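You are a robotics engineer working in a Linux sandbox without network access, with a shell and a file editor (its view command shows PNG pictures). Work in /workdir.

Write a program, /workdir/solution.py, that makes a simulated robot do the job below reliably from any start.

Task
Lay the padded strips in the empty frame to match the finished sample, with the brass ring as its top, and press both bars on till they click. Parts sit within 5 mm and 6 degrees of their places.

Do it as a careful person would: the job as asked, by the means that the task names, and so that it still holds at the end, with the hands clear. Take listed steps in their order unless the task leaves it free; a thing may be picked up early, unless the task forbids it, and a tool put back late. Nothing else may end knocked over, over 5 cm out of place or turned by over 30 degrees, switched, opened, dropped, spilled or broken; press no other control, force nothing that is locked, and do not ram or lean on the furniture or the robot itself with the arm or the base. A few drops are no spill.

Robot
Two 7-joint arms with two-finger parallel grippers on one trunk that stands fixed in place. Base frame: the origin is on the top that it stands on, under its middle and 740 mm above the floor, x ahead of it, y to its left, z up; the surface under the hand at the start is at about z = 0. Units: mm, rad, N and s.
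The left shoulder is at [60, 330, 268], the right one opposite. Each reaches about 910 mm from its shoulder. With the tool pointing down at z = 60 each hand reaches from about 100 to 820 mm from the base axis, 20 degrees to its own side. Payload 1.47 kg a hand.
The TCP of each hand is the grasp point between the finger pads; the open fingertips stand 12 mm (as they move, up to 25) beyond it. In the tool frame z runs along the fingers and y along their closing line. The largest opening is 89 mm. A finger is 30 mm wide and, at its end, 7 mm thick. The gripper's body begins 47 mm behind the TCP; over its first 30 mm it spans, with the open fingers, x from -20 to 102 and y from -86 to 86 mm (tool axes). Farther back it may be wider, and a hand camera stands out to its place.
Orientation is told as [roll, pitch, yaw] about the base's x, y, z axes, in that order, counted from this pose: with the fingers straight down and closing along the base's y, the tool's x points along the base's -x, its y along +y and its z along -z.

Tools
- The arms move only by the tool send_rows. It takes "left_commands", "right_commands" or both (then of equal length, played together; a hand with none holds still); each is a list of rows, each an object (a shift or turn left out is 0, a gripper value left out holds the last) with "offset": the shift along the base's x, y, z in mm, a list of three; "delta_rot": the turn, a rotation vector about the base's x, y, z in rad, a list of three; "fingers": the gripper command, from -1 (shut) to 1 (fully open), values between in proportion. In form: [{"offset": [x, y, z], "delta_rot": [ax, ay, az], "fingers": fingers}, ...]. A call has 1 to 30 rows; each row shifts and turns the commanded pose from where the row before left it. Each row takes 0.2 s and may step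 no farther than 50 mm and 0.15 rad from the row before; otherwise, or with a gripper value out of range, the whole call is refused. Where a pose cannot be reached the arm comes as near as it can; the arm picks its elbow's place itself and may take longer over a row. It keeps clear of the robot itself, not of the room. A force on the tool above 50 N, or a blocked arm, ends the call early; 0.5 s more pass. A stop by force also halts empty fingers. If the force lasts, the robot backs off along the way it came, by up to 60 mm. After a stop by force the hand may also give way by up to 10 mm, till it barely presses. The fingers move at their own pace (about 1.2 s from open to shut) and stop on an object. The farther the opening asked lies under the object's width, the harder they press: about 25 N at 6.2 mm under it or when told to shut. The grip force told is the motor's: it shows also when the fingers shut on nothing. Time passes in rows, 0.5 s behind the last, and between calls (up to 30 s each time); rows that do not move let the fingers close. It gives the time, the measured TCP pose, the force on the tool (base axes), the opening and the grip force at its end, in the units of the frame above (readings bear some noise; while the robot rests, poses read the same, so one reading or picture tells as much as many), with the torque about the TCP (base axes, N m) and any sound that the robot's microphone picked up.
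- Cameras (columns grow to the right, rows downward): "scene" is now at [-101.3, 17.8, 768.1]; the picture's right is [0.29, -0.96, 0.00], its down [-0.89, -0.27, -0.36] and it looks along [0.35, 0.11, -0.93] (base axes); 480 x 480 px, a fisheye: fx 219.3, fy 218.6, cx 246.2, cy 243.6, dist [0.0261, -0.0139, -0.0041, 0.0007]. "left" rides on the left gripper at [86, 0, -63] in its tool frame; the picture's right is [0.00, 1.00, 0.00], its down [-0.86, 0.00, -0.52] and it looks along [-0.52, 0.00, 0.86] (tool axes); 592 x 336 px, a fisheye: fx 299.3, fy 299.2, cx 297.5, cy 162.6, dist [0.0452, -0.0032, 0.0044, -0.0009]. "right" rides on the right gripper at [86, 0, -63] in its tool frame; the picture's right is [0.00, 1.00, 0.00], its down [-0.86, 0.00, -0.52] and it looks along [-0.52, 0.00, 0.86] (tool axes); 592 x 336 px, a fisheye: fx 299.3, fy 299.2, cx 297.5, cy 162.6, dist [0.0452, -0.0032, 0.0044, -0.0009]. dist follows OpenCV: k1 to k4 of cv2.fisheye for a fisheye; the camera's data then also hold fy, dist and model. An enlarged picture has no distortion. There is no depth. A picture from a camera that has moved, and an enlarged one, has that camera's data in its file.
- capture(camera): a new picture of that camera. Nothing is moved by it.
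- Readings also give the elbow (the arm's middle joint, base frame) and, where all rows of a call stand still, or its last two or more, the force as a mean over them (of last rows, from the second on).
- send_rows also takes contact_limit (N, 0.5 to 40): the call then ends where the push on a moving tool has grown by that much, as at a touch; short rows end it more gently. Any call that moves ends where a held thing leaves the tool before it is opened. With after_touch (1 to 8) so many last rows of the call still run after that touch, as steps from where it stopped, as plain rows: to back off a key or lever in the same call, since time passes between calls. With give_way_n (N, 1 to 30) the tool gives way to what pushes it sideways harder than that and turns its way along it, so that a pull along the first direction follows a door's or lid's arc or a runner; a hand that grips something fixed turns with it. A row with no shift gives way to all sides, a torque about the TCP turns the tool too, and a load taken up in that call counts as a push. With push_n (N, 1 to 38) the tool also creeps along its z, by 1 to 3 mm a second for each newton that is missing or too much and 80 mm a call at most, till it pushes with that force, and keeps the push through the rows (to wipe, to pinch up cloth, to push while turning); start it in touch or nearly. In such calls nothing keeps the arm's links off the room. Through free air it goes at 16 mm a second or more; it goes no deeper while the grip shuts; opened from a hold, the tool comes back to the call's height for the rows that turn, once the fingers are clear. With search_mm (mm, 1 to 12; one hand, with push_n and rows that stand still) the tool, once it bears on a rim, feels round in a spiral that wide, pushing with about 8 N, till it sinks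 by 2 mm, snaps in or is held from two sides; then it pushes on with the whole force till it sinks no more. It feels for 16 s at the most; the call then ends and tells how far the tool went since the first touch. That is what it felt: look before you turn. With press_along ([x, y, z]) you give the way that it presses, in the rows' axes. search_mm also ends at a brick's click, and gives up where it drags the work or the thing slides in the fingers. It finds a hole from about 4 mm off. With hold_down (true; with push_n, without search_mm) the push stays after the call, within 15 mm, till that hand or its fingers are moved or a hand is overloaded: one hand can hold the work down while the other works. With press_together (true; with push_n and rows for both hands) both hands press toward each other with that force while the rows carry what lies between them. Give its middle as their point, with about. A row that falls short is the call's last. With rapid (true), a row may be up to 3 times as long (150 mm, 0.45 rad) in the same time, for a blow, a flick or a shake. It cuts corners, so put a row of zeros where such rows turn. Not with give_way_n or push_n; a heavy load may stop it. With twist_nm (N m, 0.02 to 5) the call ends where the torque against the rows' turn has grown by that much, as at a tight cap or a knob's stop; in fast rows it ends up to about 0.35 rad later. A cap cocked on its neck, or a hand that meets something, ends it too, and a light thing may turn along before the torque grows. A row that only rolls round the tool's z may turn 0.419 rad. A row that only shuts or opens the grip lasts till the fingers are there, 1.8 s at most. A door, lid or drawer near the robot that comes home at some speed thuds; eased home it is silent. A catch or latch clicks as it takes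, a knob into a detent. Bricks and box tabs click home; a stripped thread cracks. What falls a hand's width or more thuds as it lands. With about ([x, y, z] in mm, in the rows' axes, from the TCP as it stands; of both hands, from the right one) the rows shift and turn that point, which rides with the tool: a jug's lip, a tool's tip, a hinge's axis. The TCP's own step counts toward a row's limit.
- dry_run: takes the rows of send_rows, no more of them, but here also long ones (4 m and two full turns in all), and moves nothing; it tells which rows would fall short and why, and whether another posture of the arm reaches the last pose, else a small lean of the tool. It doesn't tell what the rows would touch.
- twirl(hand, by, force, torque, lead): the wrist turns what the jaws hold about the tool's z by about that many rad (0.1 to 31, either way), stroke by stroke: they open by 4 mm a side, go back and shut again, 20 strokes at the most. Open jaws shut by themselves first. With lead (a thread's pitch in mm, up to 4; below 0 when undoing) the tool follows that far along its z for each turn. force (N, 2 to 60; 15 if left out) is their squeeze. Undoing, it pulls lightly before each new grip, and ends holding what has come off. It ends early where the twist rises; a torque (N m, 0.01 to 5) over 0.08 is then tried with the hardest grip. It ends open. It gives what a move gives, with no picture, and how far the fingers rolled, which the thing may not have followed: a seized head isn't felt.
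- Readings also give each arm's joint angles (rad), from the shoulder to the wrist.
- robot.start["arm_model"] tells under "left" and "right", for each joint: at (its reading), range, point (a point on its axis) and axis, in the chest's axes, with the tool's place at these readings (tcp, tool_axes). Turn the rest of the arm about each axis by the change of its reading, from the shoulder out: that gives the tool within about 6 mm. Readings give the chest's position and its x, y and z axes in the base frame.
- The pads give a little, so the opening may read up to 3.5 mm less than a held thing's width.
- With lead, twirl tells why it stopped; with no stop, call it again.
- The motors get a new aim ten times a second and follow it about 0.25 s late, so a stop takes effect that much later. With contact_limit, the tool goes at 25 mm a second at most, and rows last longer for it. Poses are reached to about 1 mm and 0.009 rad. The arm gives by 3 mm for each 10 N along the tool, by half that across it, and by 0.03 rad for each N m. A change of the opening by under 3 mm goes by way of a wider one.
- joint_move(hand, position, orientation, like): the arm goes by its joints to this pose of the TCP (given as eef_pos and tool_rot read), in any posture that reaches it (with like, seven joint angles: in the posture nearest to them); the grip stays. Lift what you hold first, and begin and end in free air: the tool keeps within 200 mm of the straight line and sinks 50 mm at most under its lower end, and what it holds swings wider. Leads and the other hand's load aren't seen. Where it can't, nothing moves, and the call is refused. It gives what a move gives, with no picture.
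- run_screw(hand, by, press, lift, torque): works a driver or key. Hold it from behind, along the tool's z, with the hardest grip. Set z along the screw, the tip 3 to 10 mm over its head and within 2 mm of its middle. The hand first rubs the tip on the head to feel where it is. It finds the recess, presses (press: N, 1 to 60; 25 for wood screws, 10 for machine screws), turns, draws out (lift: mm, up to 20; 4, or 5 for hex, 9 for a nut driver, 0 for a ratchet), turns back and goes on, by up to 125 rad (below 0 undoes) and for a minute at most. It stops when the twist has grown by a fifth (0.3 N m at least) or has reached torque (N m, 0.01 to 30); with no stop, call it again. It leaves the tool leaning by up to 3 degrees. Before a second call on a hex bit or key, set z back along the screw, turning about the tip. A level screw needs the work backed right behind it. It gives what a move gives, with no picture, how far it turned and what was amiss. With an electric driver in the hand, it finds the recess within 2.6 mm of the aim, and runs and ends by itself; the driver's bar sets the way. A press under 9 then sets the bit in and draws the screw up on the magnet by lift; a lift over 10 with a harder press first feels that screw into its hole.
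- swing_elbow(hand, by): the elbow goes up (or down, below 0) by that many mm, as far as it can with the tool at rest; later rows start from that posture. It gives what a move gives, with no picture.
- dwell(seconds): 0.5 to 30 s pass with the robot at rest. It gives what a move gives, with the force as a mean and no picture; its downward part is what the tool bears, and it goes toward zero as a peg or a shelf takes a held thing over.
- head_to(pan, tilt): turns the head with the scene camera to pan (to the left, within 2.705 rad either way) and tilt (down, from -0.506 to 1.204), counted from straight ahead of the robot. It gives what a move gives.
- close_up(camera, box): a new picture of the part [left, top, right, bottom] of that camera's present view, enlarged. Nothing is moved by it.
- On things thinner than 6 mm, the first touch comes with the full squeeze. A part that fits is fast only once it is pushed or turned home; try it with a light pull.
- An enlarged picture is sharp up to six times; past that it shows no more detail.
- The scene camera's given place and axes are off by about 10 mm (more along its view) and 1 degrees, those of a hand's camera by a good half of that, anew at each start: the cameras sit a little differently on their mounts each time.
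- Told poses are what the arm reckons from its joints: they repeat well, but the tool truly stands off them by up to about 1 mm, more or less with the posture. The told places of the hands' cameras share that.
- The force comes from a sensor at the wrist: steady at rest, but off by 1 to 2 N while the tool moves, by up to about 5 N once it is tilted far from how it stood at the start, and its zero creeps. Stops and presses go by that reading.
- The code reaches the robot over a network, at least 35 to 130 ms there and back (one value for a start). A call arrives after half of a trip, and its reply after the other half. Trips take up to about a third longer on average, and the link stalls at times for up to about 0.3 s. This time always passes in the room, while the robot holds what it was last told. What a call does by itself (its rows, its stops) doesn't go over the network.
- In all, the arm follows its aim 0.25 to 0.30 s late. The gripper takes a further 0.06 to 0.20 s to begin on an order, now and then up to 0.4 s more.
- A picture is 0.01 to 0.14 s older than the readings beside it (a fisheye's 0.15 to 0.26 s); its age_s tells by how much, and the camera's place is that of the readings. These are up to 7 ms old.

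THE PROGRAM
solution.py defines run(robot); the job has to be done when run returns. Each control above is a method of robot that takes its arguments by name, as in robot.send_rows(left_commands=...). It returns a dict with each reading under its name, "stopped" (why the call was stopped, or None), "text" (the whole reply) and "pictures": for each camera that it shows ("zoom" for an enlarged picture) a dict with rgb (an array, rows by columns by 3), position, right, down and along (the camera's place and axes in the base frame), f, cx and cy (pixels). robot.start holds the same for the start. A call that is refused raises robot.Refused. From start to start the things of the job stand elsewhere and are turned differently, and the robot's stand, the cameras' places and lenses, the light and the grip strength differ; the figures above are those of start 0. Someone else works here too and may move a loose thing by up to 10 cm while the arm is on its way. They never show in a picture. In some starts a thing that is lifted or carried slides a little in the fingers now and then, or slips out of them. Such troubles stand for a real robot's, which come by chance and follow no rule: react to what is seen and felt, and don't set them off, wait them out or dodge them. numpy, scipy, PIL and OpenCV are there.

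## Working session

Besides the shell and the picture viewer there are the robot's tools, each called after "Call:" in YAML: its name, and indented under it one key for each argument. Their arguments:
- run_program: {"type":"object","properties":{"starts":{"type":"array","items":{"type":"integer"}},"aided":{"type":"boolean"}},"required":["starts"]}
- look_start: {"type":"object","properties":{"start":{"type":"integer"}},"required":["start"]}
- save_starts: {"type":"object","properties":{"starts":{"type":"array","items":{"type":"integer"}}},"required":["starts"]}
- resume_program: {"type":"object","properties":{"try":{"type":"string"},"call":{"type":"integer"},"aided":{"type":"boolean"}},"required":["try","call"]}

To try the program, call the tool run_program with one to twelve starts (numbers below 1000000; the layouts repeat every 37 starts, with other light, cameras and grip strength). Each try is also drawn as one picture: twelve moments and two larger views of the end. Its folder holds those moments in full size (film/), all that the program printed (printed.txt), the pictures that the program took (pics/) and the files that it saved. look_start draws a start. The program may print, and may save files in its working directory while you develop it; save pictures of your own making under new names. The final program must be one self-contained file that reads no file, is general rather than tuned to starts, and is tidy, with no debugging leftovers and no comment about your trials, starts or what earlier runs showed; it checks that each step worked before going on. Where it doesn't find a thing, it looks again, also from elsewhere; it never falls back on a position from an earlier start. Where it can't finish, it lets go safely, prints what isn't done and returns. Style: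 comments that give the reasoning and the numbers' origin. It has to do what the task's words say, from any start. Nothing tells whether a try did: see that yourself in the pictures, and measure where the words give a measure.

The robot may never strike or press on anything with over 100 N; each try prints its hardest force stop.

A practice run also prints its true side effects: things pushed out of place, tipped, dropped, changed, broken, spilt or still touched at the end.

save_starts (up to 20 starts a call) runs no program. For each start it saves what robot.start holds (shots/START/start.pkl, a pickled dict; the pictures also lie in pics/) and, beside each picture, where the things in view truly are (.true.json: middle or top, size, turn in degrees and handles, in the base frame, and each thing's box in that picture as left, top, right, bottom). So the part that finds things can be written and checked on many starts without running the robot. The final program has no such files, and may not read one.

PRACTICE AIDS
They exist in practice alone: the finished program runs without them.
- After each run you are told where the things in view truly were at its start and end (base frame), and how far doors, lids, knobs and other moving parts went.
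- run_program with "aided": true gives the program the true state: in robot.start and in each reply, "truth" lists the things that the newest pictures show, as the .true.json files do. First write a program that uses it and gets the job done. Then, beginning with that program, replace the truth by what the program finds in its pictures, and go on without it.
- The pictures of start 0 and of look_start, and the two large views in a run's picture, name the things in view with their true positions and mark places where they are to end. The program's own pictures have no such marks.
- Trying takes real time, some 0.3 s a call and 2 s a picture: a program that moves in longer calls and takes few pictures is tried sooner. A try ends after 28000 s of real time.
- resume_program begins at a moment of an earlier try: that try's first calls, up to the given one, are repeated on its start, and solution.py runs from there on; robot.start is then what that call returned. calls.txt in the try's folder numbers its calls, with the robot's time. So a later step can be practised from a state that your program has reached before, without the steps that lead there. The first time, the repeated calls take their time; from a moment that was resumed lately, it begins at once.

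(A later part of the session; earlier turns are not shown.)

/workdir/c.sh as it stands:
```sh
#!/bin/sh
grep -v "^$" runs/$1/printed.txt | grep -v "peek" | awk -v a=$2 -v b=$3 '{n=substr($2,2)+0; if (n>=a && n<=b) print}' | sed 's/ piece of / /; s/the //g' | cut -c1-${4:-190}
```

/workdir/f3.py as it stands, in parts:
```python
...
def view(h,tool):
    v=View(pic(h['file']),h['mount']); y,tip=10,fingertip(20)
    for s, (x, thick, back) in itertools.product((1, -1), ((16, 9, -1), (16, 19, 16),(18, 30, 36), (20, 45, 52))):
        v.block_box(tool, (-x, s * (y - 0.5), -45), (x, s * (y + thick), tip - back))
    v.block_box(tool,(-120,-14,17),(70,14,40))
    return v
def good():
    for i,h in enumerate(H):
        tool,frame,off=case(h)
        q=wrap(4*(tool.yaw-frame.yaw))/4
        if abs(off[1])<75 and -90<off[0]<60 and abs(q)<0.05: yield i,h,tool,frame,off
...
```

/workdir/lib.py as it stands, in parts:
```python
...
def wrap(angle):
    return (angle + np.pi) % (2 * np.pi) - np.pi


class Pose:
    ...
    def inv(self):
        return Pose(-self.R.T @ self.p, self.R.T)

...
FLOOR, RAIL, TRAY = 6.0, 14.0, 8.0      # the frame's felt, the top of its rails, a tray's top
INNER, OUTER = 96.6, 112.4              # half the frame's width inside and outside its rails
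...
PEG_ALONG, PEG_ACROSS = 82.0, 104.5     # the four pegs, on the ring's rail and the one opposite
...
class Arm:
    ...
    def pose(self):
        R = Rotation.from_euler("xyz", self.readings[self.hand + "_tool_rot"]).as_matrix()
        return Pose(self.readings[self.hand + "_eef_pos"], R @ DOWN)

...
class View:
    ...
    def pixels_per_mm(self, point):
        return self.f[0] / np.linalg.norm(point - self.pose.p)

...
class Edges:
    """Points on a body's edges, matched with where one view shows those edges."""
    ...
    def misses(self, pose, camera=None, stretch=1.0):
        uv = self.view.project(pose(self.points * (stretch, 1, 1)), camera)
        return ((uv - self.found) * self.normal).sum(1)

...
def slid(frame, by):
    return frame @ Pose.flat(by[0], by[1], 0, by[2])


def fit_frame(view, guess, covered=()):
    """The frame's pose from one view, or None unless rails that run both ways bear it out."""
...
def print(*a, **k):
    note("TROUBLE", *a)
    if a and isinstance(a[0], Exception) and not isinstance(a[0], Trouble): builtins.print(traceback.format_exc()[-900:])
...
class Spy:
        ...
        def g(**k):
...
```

View /workdir/v/a.png

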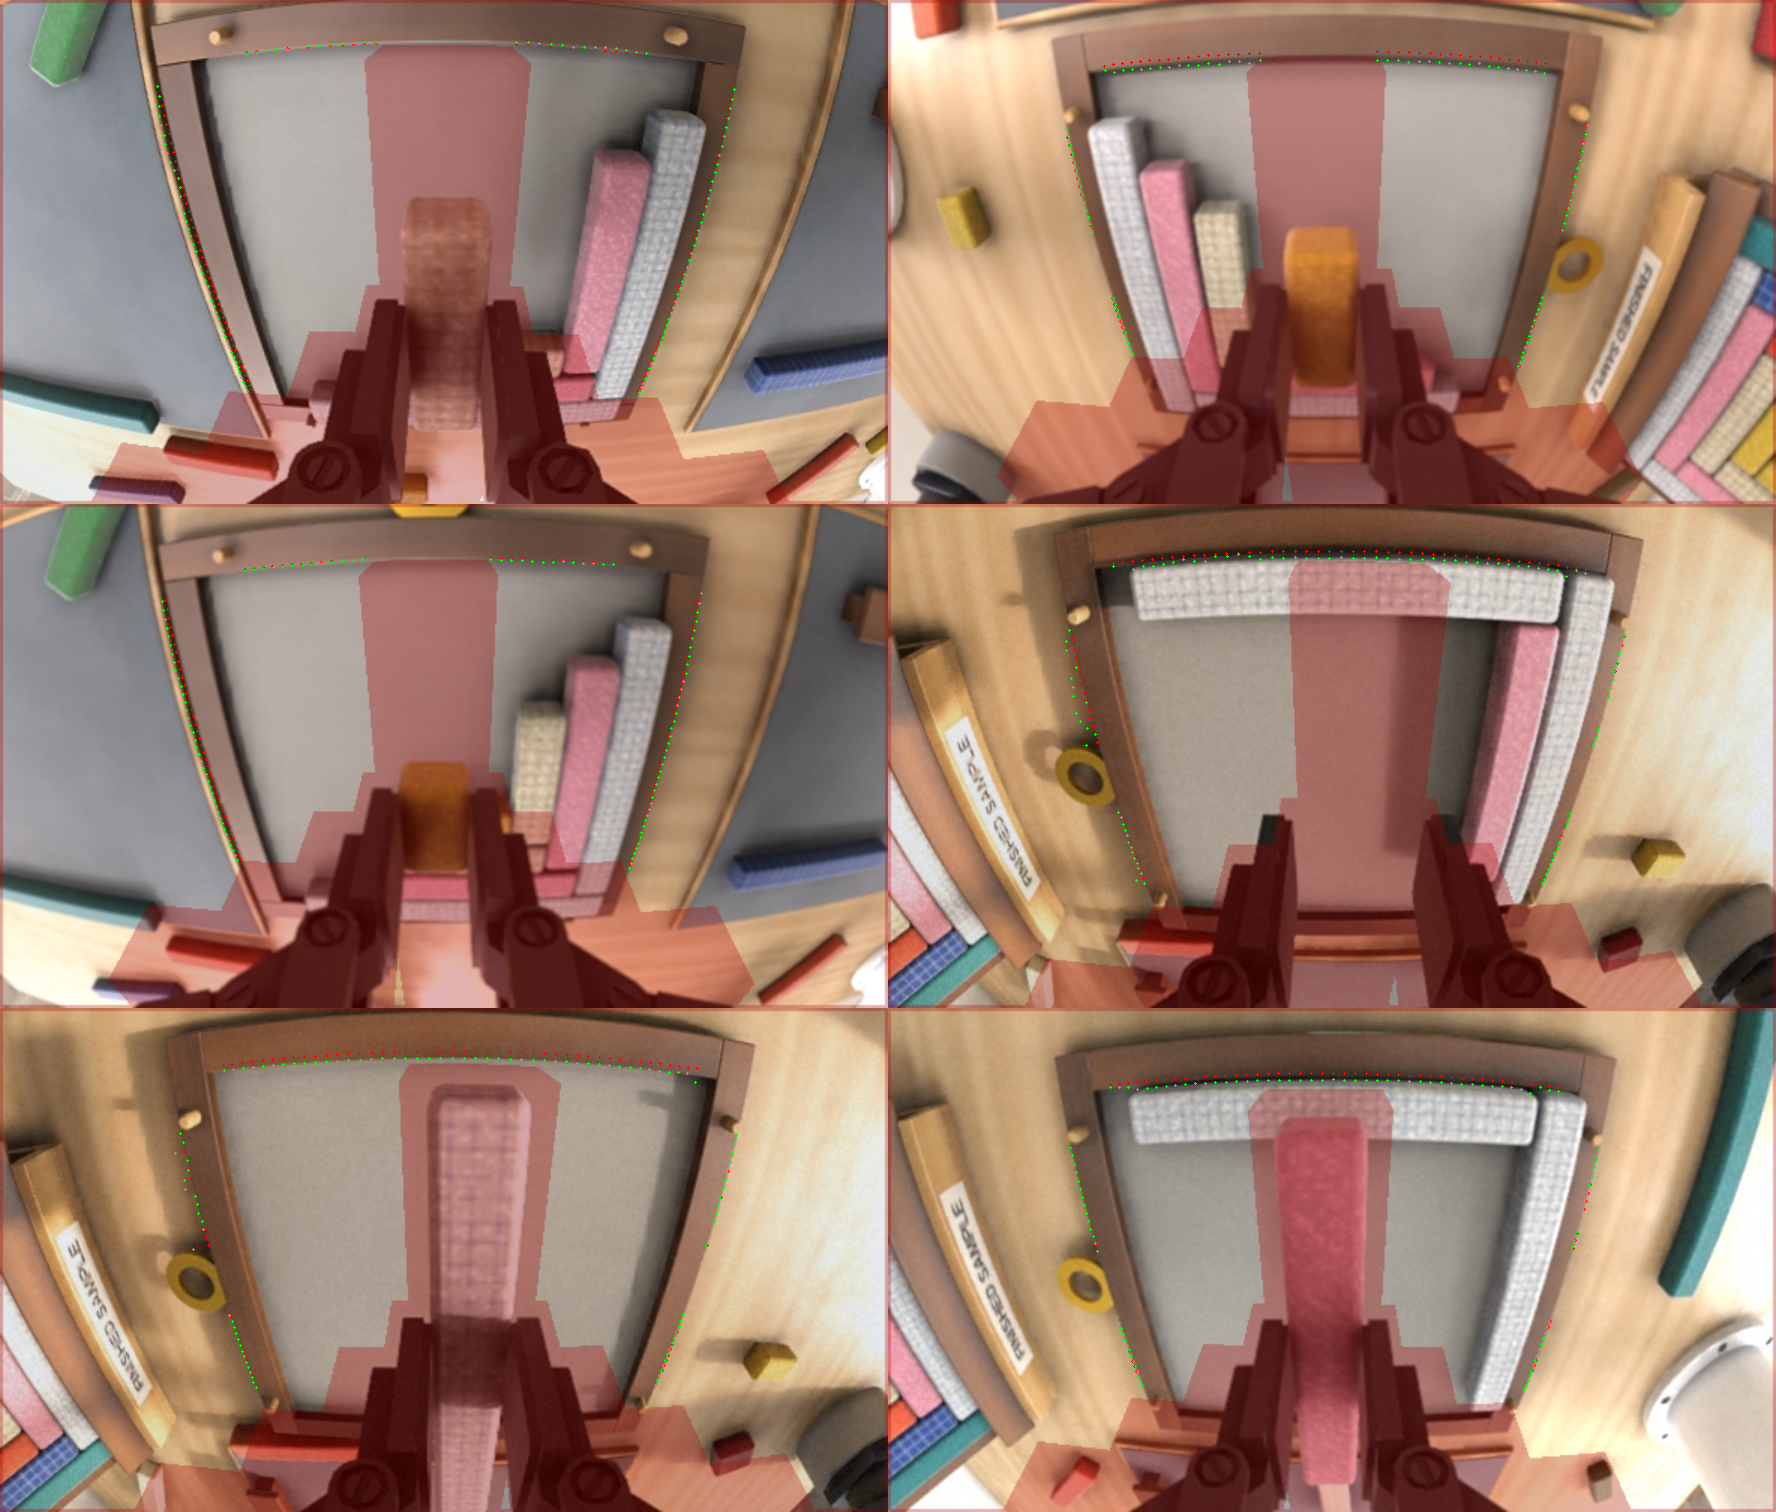

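```bash
cd /workdir; cat > f5.py <<'EOF'
from f3 import *
import lib,f3
def make(power,near_outer,sig=0.0):
    def frame_edges(view, frame, reach, covered=()):
        redness = view.colour[..., 0] + 0.65 * view.colour[..., 1]
        odds = np.clip((redness - 0.06) / 0.018 - 3 * (view.colour[..., 2] + 0.25), -30, 30)
        like = ((redness < 0.33) / (1 + np.exp(-odds))).astype(np.float32)
        eye, rows = frame.inv()(view.pose.p), []
        for out in (X, -X, Y, -Y):
            along = np.cross(Z, out)
            for t in np.arange(-88, 89, 4):
                by_peg_or_ring = out[1] and (abs(abs(t) - PEG_ALONG) < 7 or abs(t) < 19)
                if by_peg_or_ring or out[1] in covered:
                    continue
                if eye @ out < OUTER+near_outer:
                    rows.append((OUTER * out + t * along + RAIL * Z*(1 if eye@out<OUTER else 0.5), along, -out))
                if eye @ out > INNER:
                    rows.append((INNER * out + t * along + RAIL * Z, along, out))
        v=view
        if power is not None:
            v=copy.copy(view); r=np.clip(redness,-0.02,0.25)*np.exp(power*view.colour[...,2]); v.rgb=np.dstack([r,r]).astype(np.float32)
        return Edges(v, like, frame, *np.array(rows).transpose(1, 0, 2), max(2.0, reach * view.pixels_per_mm(frame.p)))
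    return frame_edges
G=list(good())
VAR=[(None,0),(None,14),(0,0),(0,14),(0.5,14),(1,14)]
def one(a):
    i,h,tool,frame,off=a
    v=view(h,tool); out=[]
    for var in VAR:
        lib.frame_edges=make(*var); rnd=np.random.default_rng(i)
        f=fit_frame(v,slid(frame,rnd.normal(size=3)*(1,1,0.005)))
        if f is None: out.append([np.nan]*5); continue
        m=lib.frame_edges(v,f,3); 
        out.append([*(f.p-frame.p)[:2],wrap(f.yaw-frame.yaw)*100,np.median(m.misses(f)),np.median(np.abs(m.misses(f)))])
    return out
if __name__=='__main__':
    from multiprocessing import Pool
    R=np.array(Pool(2).map(one,G)); runs=np.array([g[1]['run'] for g in G])
    for k,var in enumerate(VAR):
        r=R[:,k].copy()
        for u in set(runs): r[runs==u,:3]-=np.nanmedian(r[runs==u,:3],0)
        t=np.array([g[2].R[:2,:2].T@x[:2] for g,x in zip(G,r)])
        print(var,'fail',np.isnan(r[:,0]).sum(),'sd',np.nanstd(t,0).round(2),np.nanstd(r[:,2]).round(2),'mean',np.nanmean(t,0).round(2),'>1.5',(np.abs(t).max(1)>1.5).sum(),'>2',(np.abs(t).max(1)>2).sum(),'miss',np.nanmean(r[:,3:],0).round(2))
EOF
time OMP_NUM_THREADS=1 python3 f5.py 2>&1 | grep -v Warn
```

```text
(None, 0) fail 23 sd [0.58 0.39] 0.46 mean [-0.2   0.13] >1.5 25 >2 10 miss [-0.08  0.21]
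(None, 14) fail 11 sd [0.51 0.39] 0.45 mean [-0.13  0.13] >1.5 17 >2 3 miss [-0.15  0.28]
(0, 0) fail 0 sd [0.55 0.42] 0.44 mean [-0.09  0.13] >1.5 17 >2 3 miss [0.17 0.33]
(0, 14) fail 0 sd [0.5  0.41] 0.44 mean [-0.08  0.12] >1.5 13 >2 3 miss [0.13 0.35]
(0.5, 14) fail 0 sd [0.5 0.4] 0.43 mean [-0.1   0.13] >1.5 13 >2 3 miss [0.   0.29]
(1, 14) fail 0 sd [0.5 0.4] 0.44 mean [-0.12  0.15] >1.5 14 >2 4 miss [-0.16  0.31]
real	0m29.954s
user	0m55.642s
sys	0m2.398s
```

```bash
cd /workdir; ./c.sh 035_start73 200 275 190 | grep -v " look "; echo; ./c.sh 035_start61 615 840 190 | grep -v " look \|    way "
```

```text
 294 #203    way <292.1 677.8 16.5|-0.018 0.138 1.760> belief=1.00 odds=1.00 o=0.92
 294 #203    way <292.8 675.9 19.7|1.494 0.152 1.753> belief=0.50 odds=1.00 o=0.68
 294 #203    way <292.7 676.3 20.0|-1.375 0.162 1.765> belief=0.50 odds=1.00 o=0.77
 294 #203 fit pink 112 mm <292.1 677.8 16.5|-0.018 0.138 1.760> q=0.91 L=110.64 o=0.92 e=[1 1] truth=None
 300 #206 grip left <291.2 681.3 44.9|-0.017 0.138 1.756> want=[290.9 681.5 44.2] width=19.10 direct=True skew=False
 302 #208     joint_move ['stopped (left hand): held thing left tool; commanded pose is now measured one']
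 304 #208 TROUBLE left arm was stopped: stopped (left hand): held thing left tool; commanded pose is now measured one
 309 #212 locate pink 112 mm ('<382.2 234.5 13.0|0.000 0.000 0.015>', '119.05', '0.10', np.int64(-1))
 312 #215 locate pink 112 mm ('<386.6 239.7 13.0|0.000 0.000 0.013>', '132.90', '0.14', np.int64(-1))
 312 #215 TROUBLE pink 112 mm isn't where it seemed to be
 326 #224 locate pink 112 mm ('<355.4 448.7 13.0|0.000 0.000 0.208>', '95.79', '0.76', np.int64(1)) ('<394.3 536.4 13.0|0.000 0.000 1.210>', '112.00', '0.91', np.int64(-1)) ('<396.9 543.3 13
 330 #228    way <396.3 542.6 13.5|0.123 0.067 1.235> belief=1.00 odds=1.00 o=0.69
 330 #228    way <393.9 536.0 18.0|1.570 0.000 1.230> belief=0.75 odds=1.00 o=0.77
 330 #228    way <395.1 535.7 18.0|-1.571 0.000 1.232> belief=0.75 odds=1.00 o=0.77
 330 #228    way <394.2 536.7 18.9|-0.007 0.061 -1.918> belief=0.75 odds=0.01 o=0.72
 330 #228 fit pink 112 mm <396.3 542.6 13.5|0.123 0.067 1.235> q=0.94 L=118.41 o=0.69 e=[1 1] truth=None
 338 #231    way <394.8 535.4 17.0|0.000 -0.001 1.233> belief=1.00 odds=1.00 o=0.59
 338 #231    way <394.1 535.4 18.0|1.571 0.001 1.225> belief=0.75 odds=8.77 o=0.74
 338 #231    way <395.0 534.9 18.0|-1.571 0.000 1.229> belief=0.75 odds=1.00 o=0.71
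 338 #231    way <394.1 534.0 20.8|0.002 0.055 -1.890> belief=0.75 odds=0.00 o=0.83
 338 #231 fit pink 112 mm <394.1 535.4 18.0|1.571 0.001 1.225> q=0.93 L=113.37 o=0.74 e=[1 1] truth=None
 350 #237 grip left <393.5 535.2 42.1|0.000 0.000 -1.909> want=[394.1 535.4 42.4] width=17.90 direct=False skew=False
 351 #238 TROUBLE pink 112 mm slipped out of fingers
 352 #240     send_rows ['stopped in row 1 (left hand): held thing left tool; commanded pose is now measured one']
 357 #243 locate pink 112 mm ('<389.7 535.2 13.0|0.000 0.000 1.229>', '118.41', '0.85', np.int64(1)) ('<389.6 535.1 13.0|0.000 0.000 1.228>', '118.55', '0.85', np.int64(1)) ('<356.0 328.7 13
 362 #247    way <392.8 535.0 17.0|0.000 0.000 1.230> belief=1.00 odds=1.00 o=0.57
 362 #247    way <392.2 534.4 18.0|1.570 -0.000 1.231> belief=0.75 odds=1.00 o=0.76
 362 #247    way <393.5 534.1 18.0|-1.571 0.001 1.232> belief=0.75 odds=0.10 o=0.75
 362 #247    way <392.6 533.1 21.0|-0.005 0.056 -1.939> belief=0.75 odds=0.01 o=0.84
 362 #247 fit pink 112 mm <392.2 534.4 18.0|1.570 -0.000 1.231> q=0.85 L=114.08 o=0.76 e=[1 1] truth=None
 371 #250    way <393.5 534.7 17.0|0.000 0.000 1.226> belief=1.00 odds=1.00 o=0.56
 371 #250    way <392.6 534.5 18.0|1.571 0.001 1.229> belief=0.75 odds=9.34 o=0.66
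 371 #250    way <393.8 534.3 18.0|-1.571 0.002 1.229> belief=0.75 odds=0.10 o=0.70
 371 #250    way <392.9 533.2 21.5|-0.007 -0.004 -1.917> belief=0.75 odds=0.00 o=0.69
 371 #250 fit pink 112 mm <392.6 534.5 18.0|1.571 0.001 1.229> q=0.87 L=113.97 o=0.66 e=[1 1] truth=None
 381 #255 grip left <392.8 534.1 42.1|0.005 0.000 -1.912> want=[392.6 534.5 42.4] width=17.90 direct=False skew=False
 383 #256 set down [380 540 3.1] <379.7 554.6 31.0|0.650 0.000 3.142> way=1.00
 392 #260 down <379.9 554.6 39.3|0.651 0.003 -3.138> want=[379.7 554.6 31] force=[1.4 1.7 0.2]
 401 #266 locate pink 112 mm ('<379.9 553.5 9.0|0.000 0.000 0.002>', '115.91', '0.72', np.int64(1)) ('<378.8 554.4 13.0|0.000 0.000 3.141>', '117.77', '0.96', np.int64(1)) ('<354.3 445.8 13.
 405 #270    way <379.6 550.3 17.0|-0.000 -0.000 3.139> belief=1.00 odds=1.00 o=0.91
 405 #270    way <381.2 549.9 21.7|1.312 0.021 3.134> belief=0.75 odds=1.00 o=0.82
 405 #270    way <380.4 550.2 20.6|-1.509 0.040 3.133> belief=0.75 odds=1.00 o=0.63
 405 #270    way <379.8 550.6 17.0|0.001 0.000 -0.008> belief=0.75 odds=0.01 o=0.71
 405 #270 fit pink 112 mm <379.6 550.3 17.0|-0.000 -0.000 3.139> q=0.94 L=114.25 o=0.91 e=[1 1] truth=None
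 412 #274 grip left <379.1 549.7 45.3|-0.005 0.007 3.138> want=[379.6 550.3 44.9] width=19.60 direct=True skew=False

 895 #616 locate teal 192 mm ('<243.6 451.5 13.0|0.000 0.000 1.579>', '197.23', '0.83', np.int64(1)) ('<242.9 452.3 13.0|0.000 0.000 1.581>', '198.54', '0.93', np.int64(1))
 900 #620 fit teal 192 mm <245.2 452.5 17.0|0.000 0.001 1.579> q=0.93 L=194.41 o=0.88 e=[1 1] truth=None
 908 #624 grip left <244.3 501.9 44.9|0.005 -0.005 -1.569> want=[244.8 501.7 45.5] width=19.60 direct=True skew=False
 913 #628 in hand <-49.3 0.0 28.2|0.000 0.000 3.142> <-49.7 0.1 28.5|-0.000 0.002 3.136> sure=0.96
 913 #628 frame <362.7 122.9 0.0|0.000 0.000 -1.522>
 913 #628 lay <446.4 176.7 43.6|0.000 0.002 -1.528> rise=6.46 tight=True aside=3.50
 916 #630 lower <449.0 180.2 57.0|0.000 -0.002 -1.527> met=5.40 force=[0 -0.2 0.7]
 916 #630 TROUBLE teal 192 mm met something 5.4 mm too high
 922 #635 in hand <-49.7 0.1 28.5|-0.000 0.002 3.136> <-49.6 0.3 28.8|0.000 -0.001 3.137> sure=0.88
 922 #635 frame <362.9 123.1 0.0|0.000 0.000 -1.522>
 922 #635 lay <446.4 176.9 43.7|-0.000 -0.001 -1.527> rise=6.35 tight=True aside=9
 926 #637 lower <448.1 185.7 57.1|0.000 -0.002 -1.527> met=5.40 force=[-0.1 -0.3 0.4]
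 926 #637 TROUBLE teal 192 mm met something 5.4 mm too high
 930 #639 set down [350 -150 3.9] <385.1 -114.9 37.7|-0.000 -0.001 -2.361> way=0
 939 #643 down <386.1 -115.2 46.2|0.002 -0.010 -2.363> want=[385.1 -114.9 37.7] force=[0.5 -0.8 2]
 946 #648 locate teal 192 mm ('<346.5 -145.6 9.0|0.000 0.000 0.786>', '203.80', '0.93', np.int64(1)) ('<348.0 -147.4 13.0|0.000 0.000 0.786>', '198.87', '0.93', np.int64(1))
 952 #652 fit teal 192 mm <350.4 -149.5 17.0|0.000 -0.000 0.785> q=0.94 L=192.73 o=0.91 e=[1 1] truth=None
 958 #655 grip left <370.0 -130.0 46.3|-0.004 0.000 -2.356> want=[370.2 -129.7 45.5] width=19.60 direct=True skew=False
 963 #659 in hand <-27.6 -0.0 29.3|0.000 0.000 3.142> <-38.0 -0.4 29.6|-0.000 -0.001 3.138> sure=0.72
 966 #662 in hand <-27.6 -0.0 29.3|0.000 0.000 3.142> <-27.6 0.3 29.8|0.000 0.002 3.133> sure=0.93
 966 #662 frame <362.5 123.0 0.0|0.000 0.000 -1.522>
 966 #662 lay <447.0 154.7 44.8|-0.000 0.002 -1.531> rise=5.24 tight=True aside=16
 974 #668 level <445.8 171.2 55.5|0.000 0.002 -1.533> want=[445.9 170.7 55.3] force=[0.4 -0.4 0.1]
 980 #673 end <447.6 151.7 57.8|0.002 0.086 -1.532> want=[447.2 151.3 57] force=[0 -0.1 0.4] turn=[-0.001 0.003 0.001]
 986 #677 press 3.00 high=0.10 force=[-0.2 0.1 1.1]
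 988 #678 saved 16 real=1208.97
 991 #681 locate a bar ('<558.7 -123.2 13.0|0.000 0.000 2.007>', '225.00', '0.88', np.int64(1)) ('<558.8 -123.2 13.0|0.000 0.000 2.008>', '225.30', '0.88', np.int64(1))
 997 #685 fit a bar <559.1 -125.2 13.2|0.070 -0.034 1.996> q=0.84 L=225.00 o=0.81 e=[1 1] truth=None
1008 #690 grip left <543.4 -85.0 40.6|-0.068 0.038 -1.145> want=[542.7 -84.7 40.6] width=26.00 direct=True skew=False
1013 #694 in hand <-44.1 -0.0 25.8|0.000 0.000 -3.142> <-43.5 0.4 26.0|-0.000 -0.005 3.137> sure=0.89
1013 #694 frame <363.0 122.8 0.0|0.000 0.000 -1.524>
1019 #698 DROP a bar hover
1019 #698 TROUBLE a bar slipped out of fingers
1024 #702 locate a bar ('<345.4 120.1 13.0|0.000 0.000 1.626>', '225.00', '0.44', np.int64(1)) ('<342.7 115.2 13.0|0.000 0.000 1.567>', '167.11', '0.88', np.int64(1)) ('<357.0 115.9 33.0|0.0
1027 #705 locate a bar ('<347.1 114.0 13.0|0.000 0.000 1.610>', '225.00', '0.50', np.int64(1)) ('<345.4 120.6 13.0|0.000 0.000 1.573>', '167.39', '0.88', np.int64(1)) ('<357.1 121.0 33.0|0.0
1027 #705 TROUBLE a bar isn't where it seemed to be
1039 #714 locate a bar ('<486.4 417.8 13.0|0.000 0.000 1.569>', '225.00', '0.91', np.int64(1)) ('<329.9 179.1 13.0|0.000 0.000 -3.000>', '35.98', '0.53', np.int64(1)) ('<362.8 208.5 33.0|0.0
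1046 #718    section <488.4 419.9 16.9|-0.105 0.002 1.582> roll=-0.10 ways=[3.1 1 1.1 1.1] best=3.48
1046 #718 fit a bar <488.4 420.1 17.0|-0.000 -0.000 1.580> q=0.93 L=225.00 o=0.86 e=[1 1] truth=None
1053 #721    section <488.7 420.9 18.0|0.105 -0.004 1.578> roll=0.10 ways=[4 1.1 0.2 1.3] best=4.65
1053 #721 fit a bar <488.7 420.3 17.0|-0.001 -0.001 1.579> q=0.92 L=225.00 o=0.81 e=[1 1] truth=None
1065 #728 grip left <488.9 464.6 43.3|0.002 0.003 -1.564> want=[488.3 464.8 43] width=26.00 direct=True skew=False
1066 #729 TROUBLE a bar slipped out of fingers
1068 #731     send_rows ['stopped in row 1 (left hand): held thing left tool; commanded pose is now measured one']
1072 #734 locate a bar ('<484.1 422.0 13.0|0.000 0.000 1.584>', '225.00', '0.92', np.int64(1)) ('<332.4 194.4 13.0|0.000 0.000 -0.082>', '29.21', '0.75', np.int64(1)) ('<359.3 206.3 33.0|0.0
1078 #738    section <489.5 420.9 22.1|-0.105 0.004 1.585> roll=-0.10 ways=[3.3 0.3 0.8 1] best=3.39
1078 #738 fit a bar <488.7 422.6 17.0|0.001 0.000 1.582> q=0.92 L=225.00 o=0.74 e=[1 1] truth=None
1082 #741    section <488.1 421.7 19.6|0.105 -0.000 1.584> roll=0.10 ways=[4.7 0.2 0.9 1.4] best=5.06
1082 #741 fit a bar <488.9 422.6 17.0|0.000 0.000 1.582> q=0.91 L=225.00 o=0.76 e=[1 1] truth=None
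1092 #746 grip left <488.3 467.3 42.6|0.002 0.005 -1.559> want=[488.4 467.1 42.9] width=26.00 direct=True skew=False
1096 #750 in hand <-44.9 -0.0 25.4|0.000 0.000 3.142> <-50.8 0.3 25.7|-0.000 -0.002 3.137> sure=0.57
1099 #753 in hand <-44.9 -0.0 25.4|0.000 0.000 3.142> <-44.5 0.3 25.7|-0.000 -0.001 3.135> sure=0.87
1099 #753 frame <362.6 122.8 0.0|0.000 0.000 -1.524>
1104 #756 on pegs [0 0 0] high=2.95 force=[0.3 -0.2 -0.2]
1109 #760     send_rows ['heard: snap']
1111 #760 press 10.00 high=0.80 force=[-0.5 0.1 1.2]
1113 #761 saved 17 real=1346.50
1143 #779 locate a bar ('<343.8 124.5 13.0|0.000 0.000 1.577>', '225.00', '0.55', np.int64(1)) ('<342.2 122.7 13.0|0.000 0.000 1.554>', '167.11', '0.86', np.int64(1)) ('<356.8 115.2 33.0|0.0
1146 #782 locate a bar ('<345.3 122.5 13.0|0.000 0.000 1.560>', '225.00', '0.61', np.int64(1)) ('<344.4 109.4 13.0|0.000 0.000 1.549>', '167.90', '0.88', np.int64(1)) ('<356.7 108.7 33.0|0.0
1152 #786 fit a bar <357.1 116.3 33.0|0.000 -0.001 1.561> q=0.71 L=225.00 o=0.77 e=[1 1] truth=None
1158 #789 grip right <357.6 160.8 59.4|-0.004 0.003 -1.585> want=[357.5 160.8 58.7] width=26.00 direct=True skew=False
1162 #793 in hand <-44.6 0.0 26.3|0.000 0.000 3.142> <-44.8 -0.3 26.4|0.000 -0.004 -3.141> sure=0.91
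1162 #793 frame <362.3 122.1 0.0|0.000 0.000 -1.536>
1169 #799 on pegs [0 0 0] high=4.19 force=[0.6 0.8 2.5]
1173 #803     send_rows ['heard: snap']
1176 #803 press 10.00 high=5.70 force=[0.4 0.6 -0.5]
1177 #804 TROUBLE a bar doesn't lie flat in its place: its top is off by 5.7 mm
1181 #807 locate a bar ('<258.0 117.5 23.0|0.000 0.000 -1.526>', '225.00', '0.93', np.int64(1))
1187 #811    section <258.2 117.7 23.0|-0.105 0.000 -1.528> roll=-0.10 ways=[3.2 1.1 0.9 2] best=3.97
1187 #811 fit a bar <258.0 118.9 23.0|-0.000 -0.001 -1.530> q=0.93 L=225.00 o=0.66 e=[1 1] truth=None
1191 #814    section <258.0 117.8 23.3|-0.105 -0.005 -1.529> roll=-0.10 ways=[3.8 1.4 0.6 2.2] best=4.90
1191 #814 fit a bar <257.9 118.6 23.0|-0.001 -0.002 -1.530> q=0.92 L=225.00 o=0.67 e=[1 1] truth=None
1201 #819 press 10.00 high=0.70 force=[0.7 -0.4 0.5]
1207 #822 press 25.00 high=0.60 force=[0.6 -0.5 1.5]
1214 #825 press 25.00 high=0.50 force=[0.6 -0.4 0.8]
1220 #828 press 25.00 high=1.00 force=[-0.2 -0.5 1.2]
1220 #828 TROUBLE no click was heard from a bar
1221 #829 saved 18 real=1465.94
1225 #831 END real=1469.75
```

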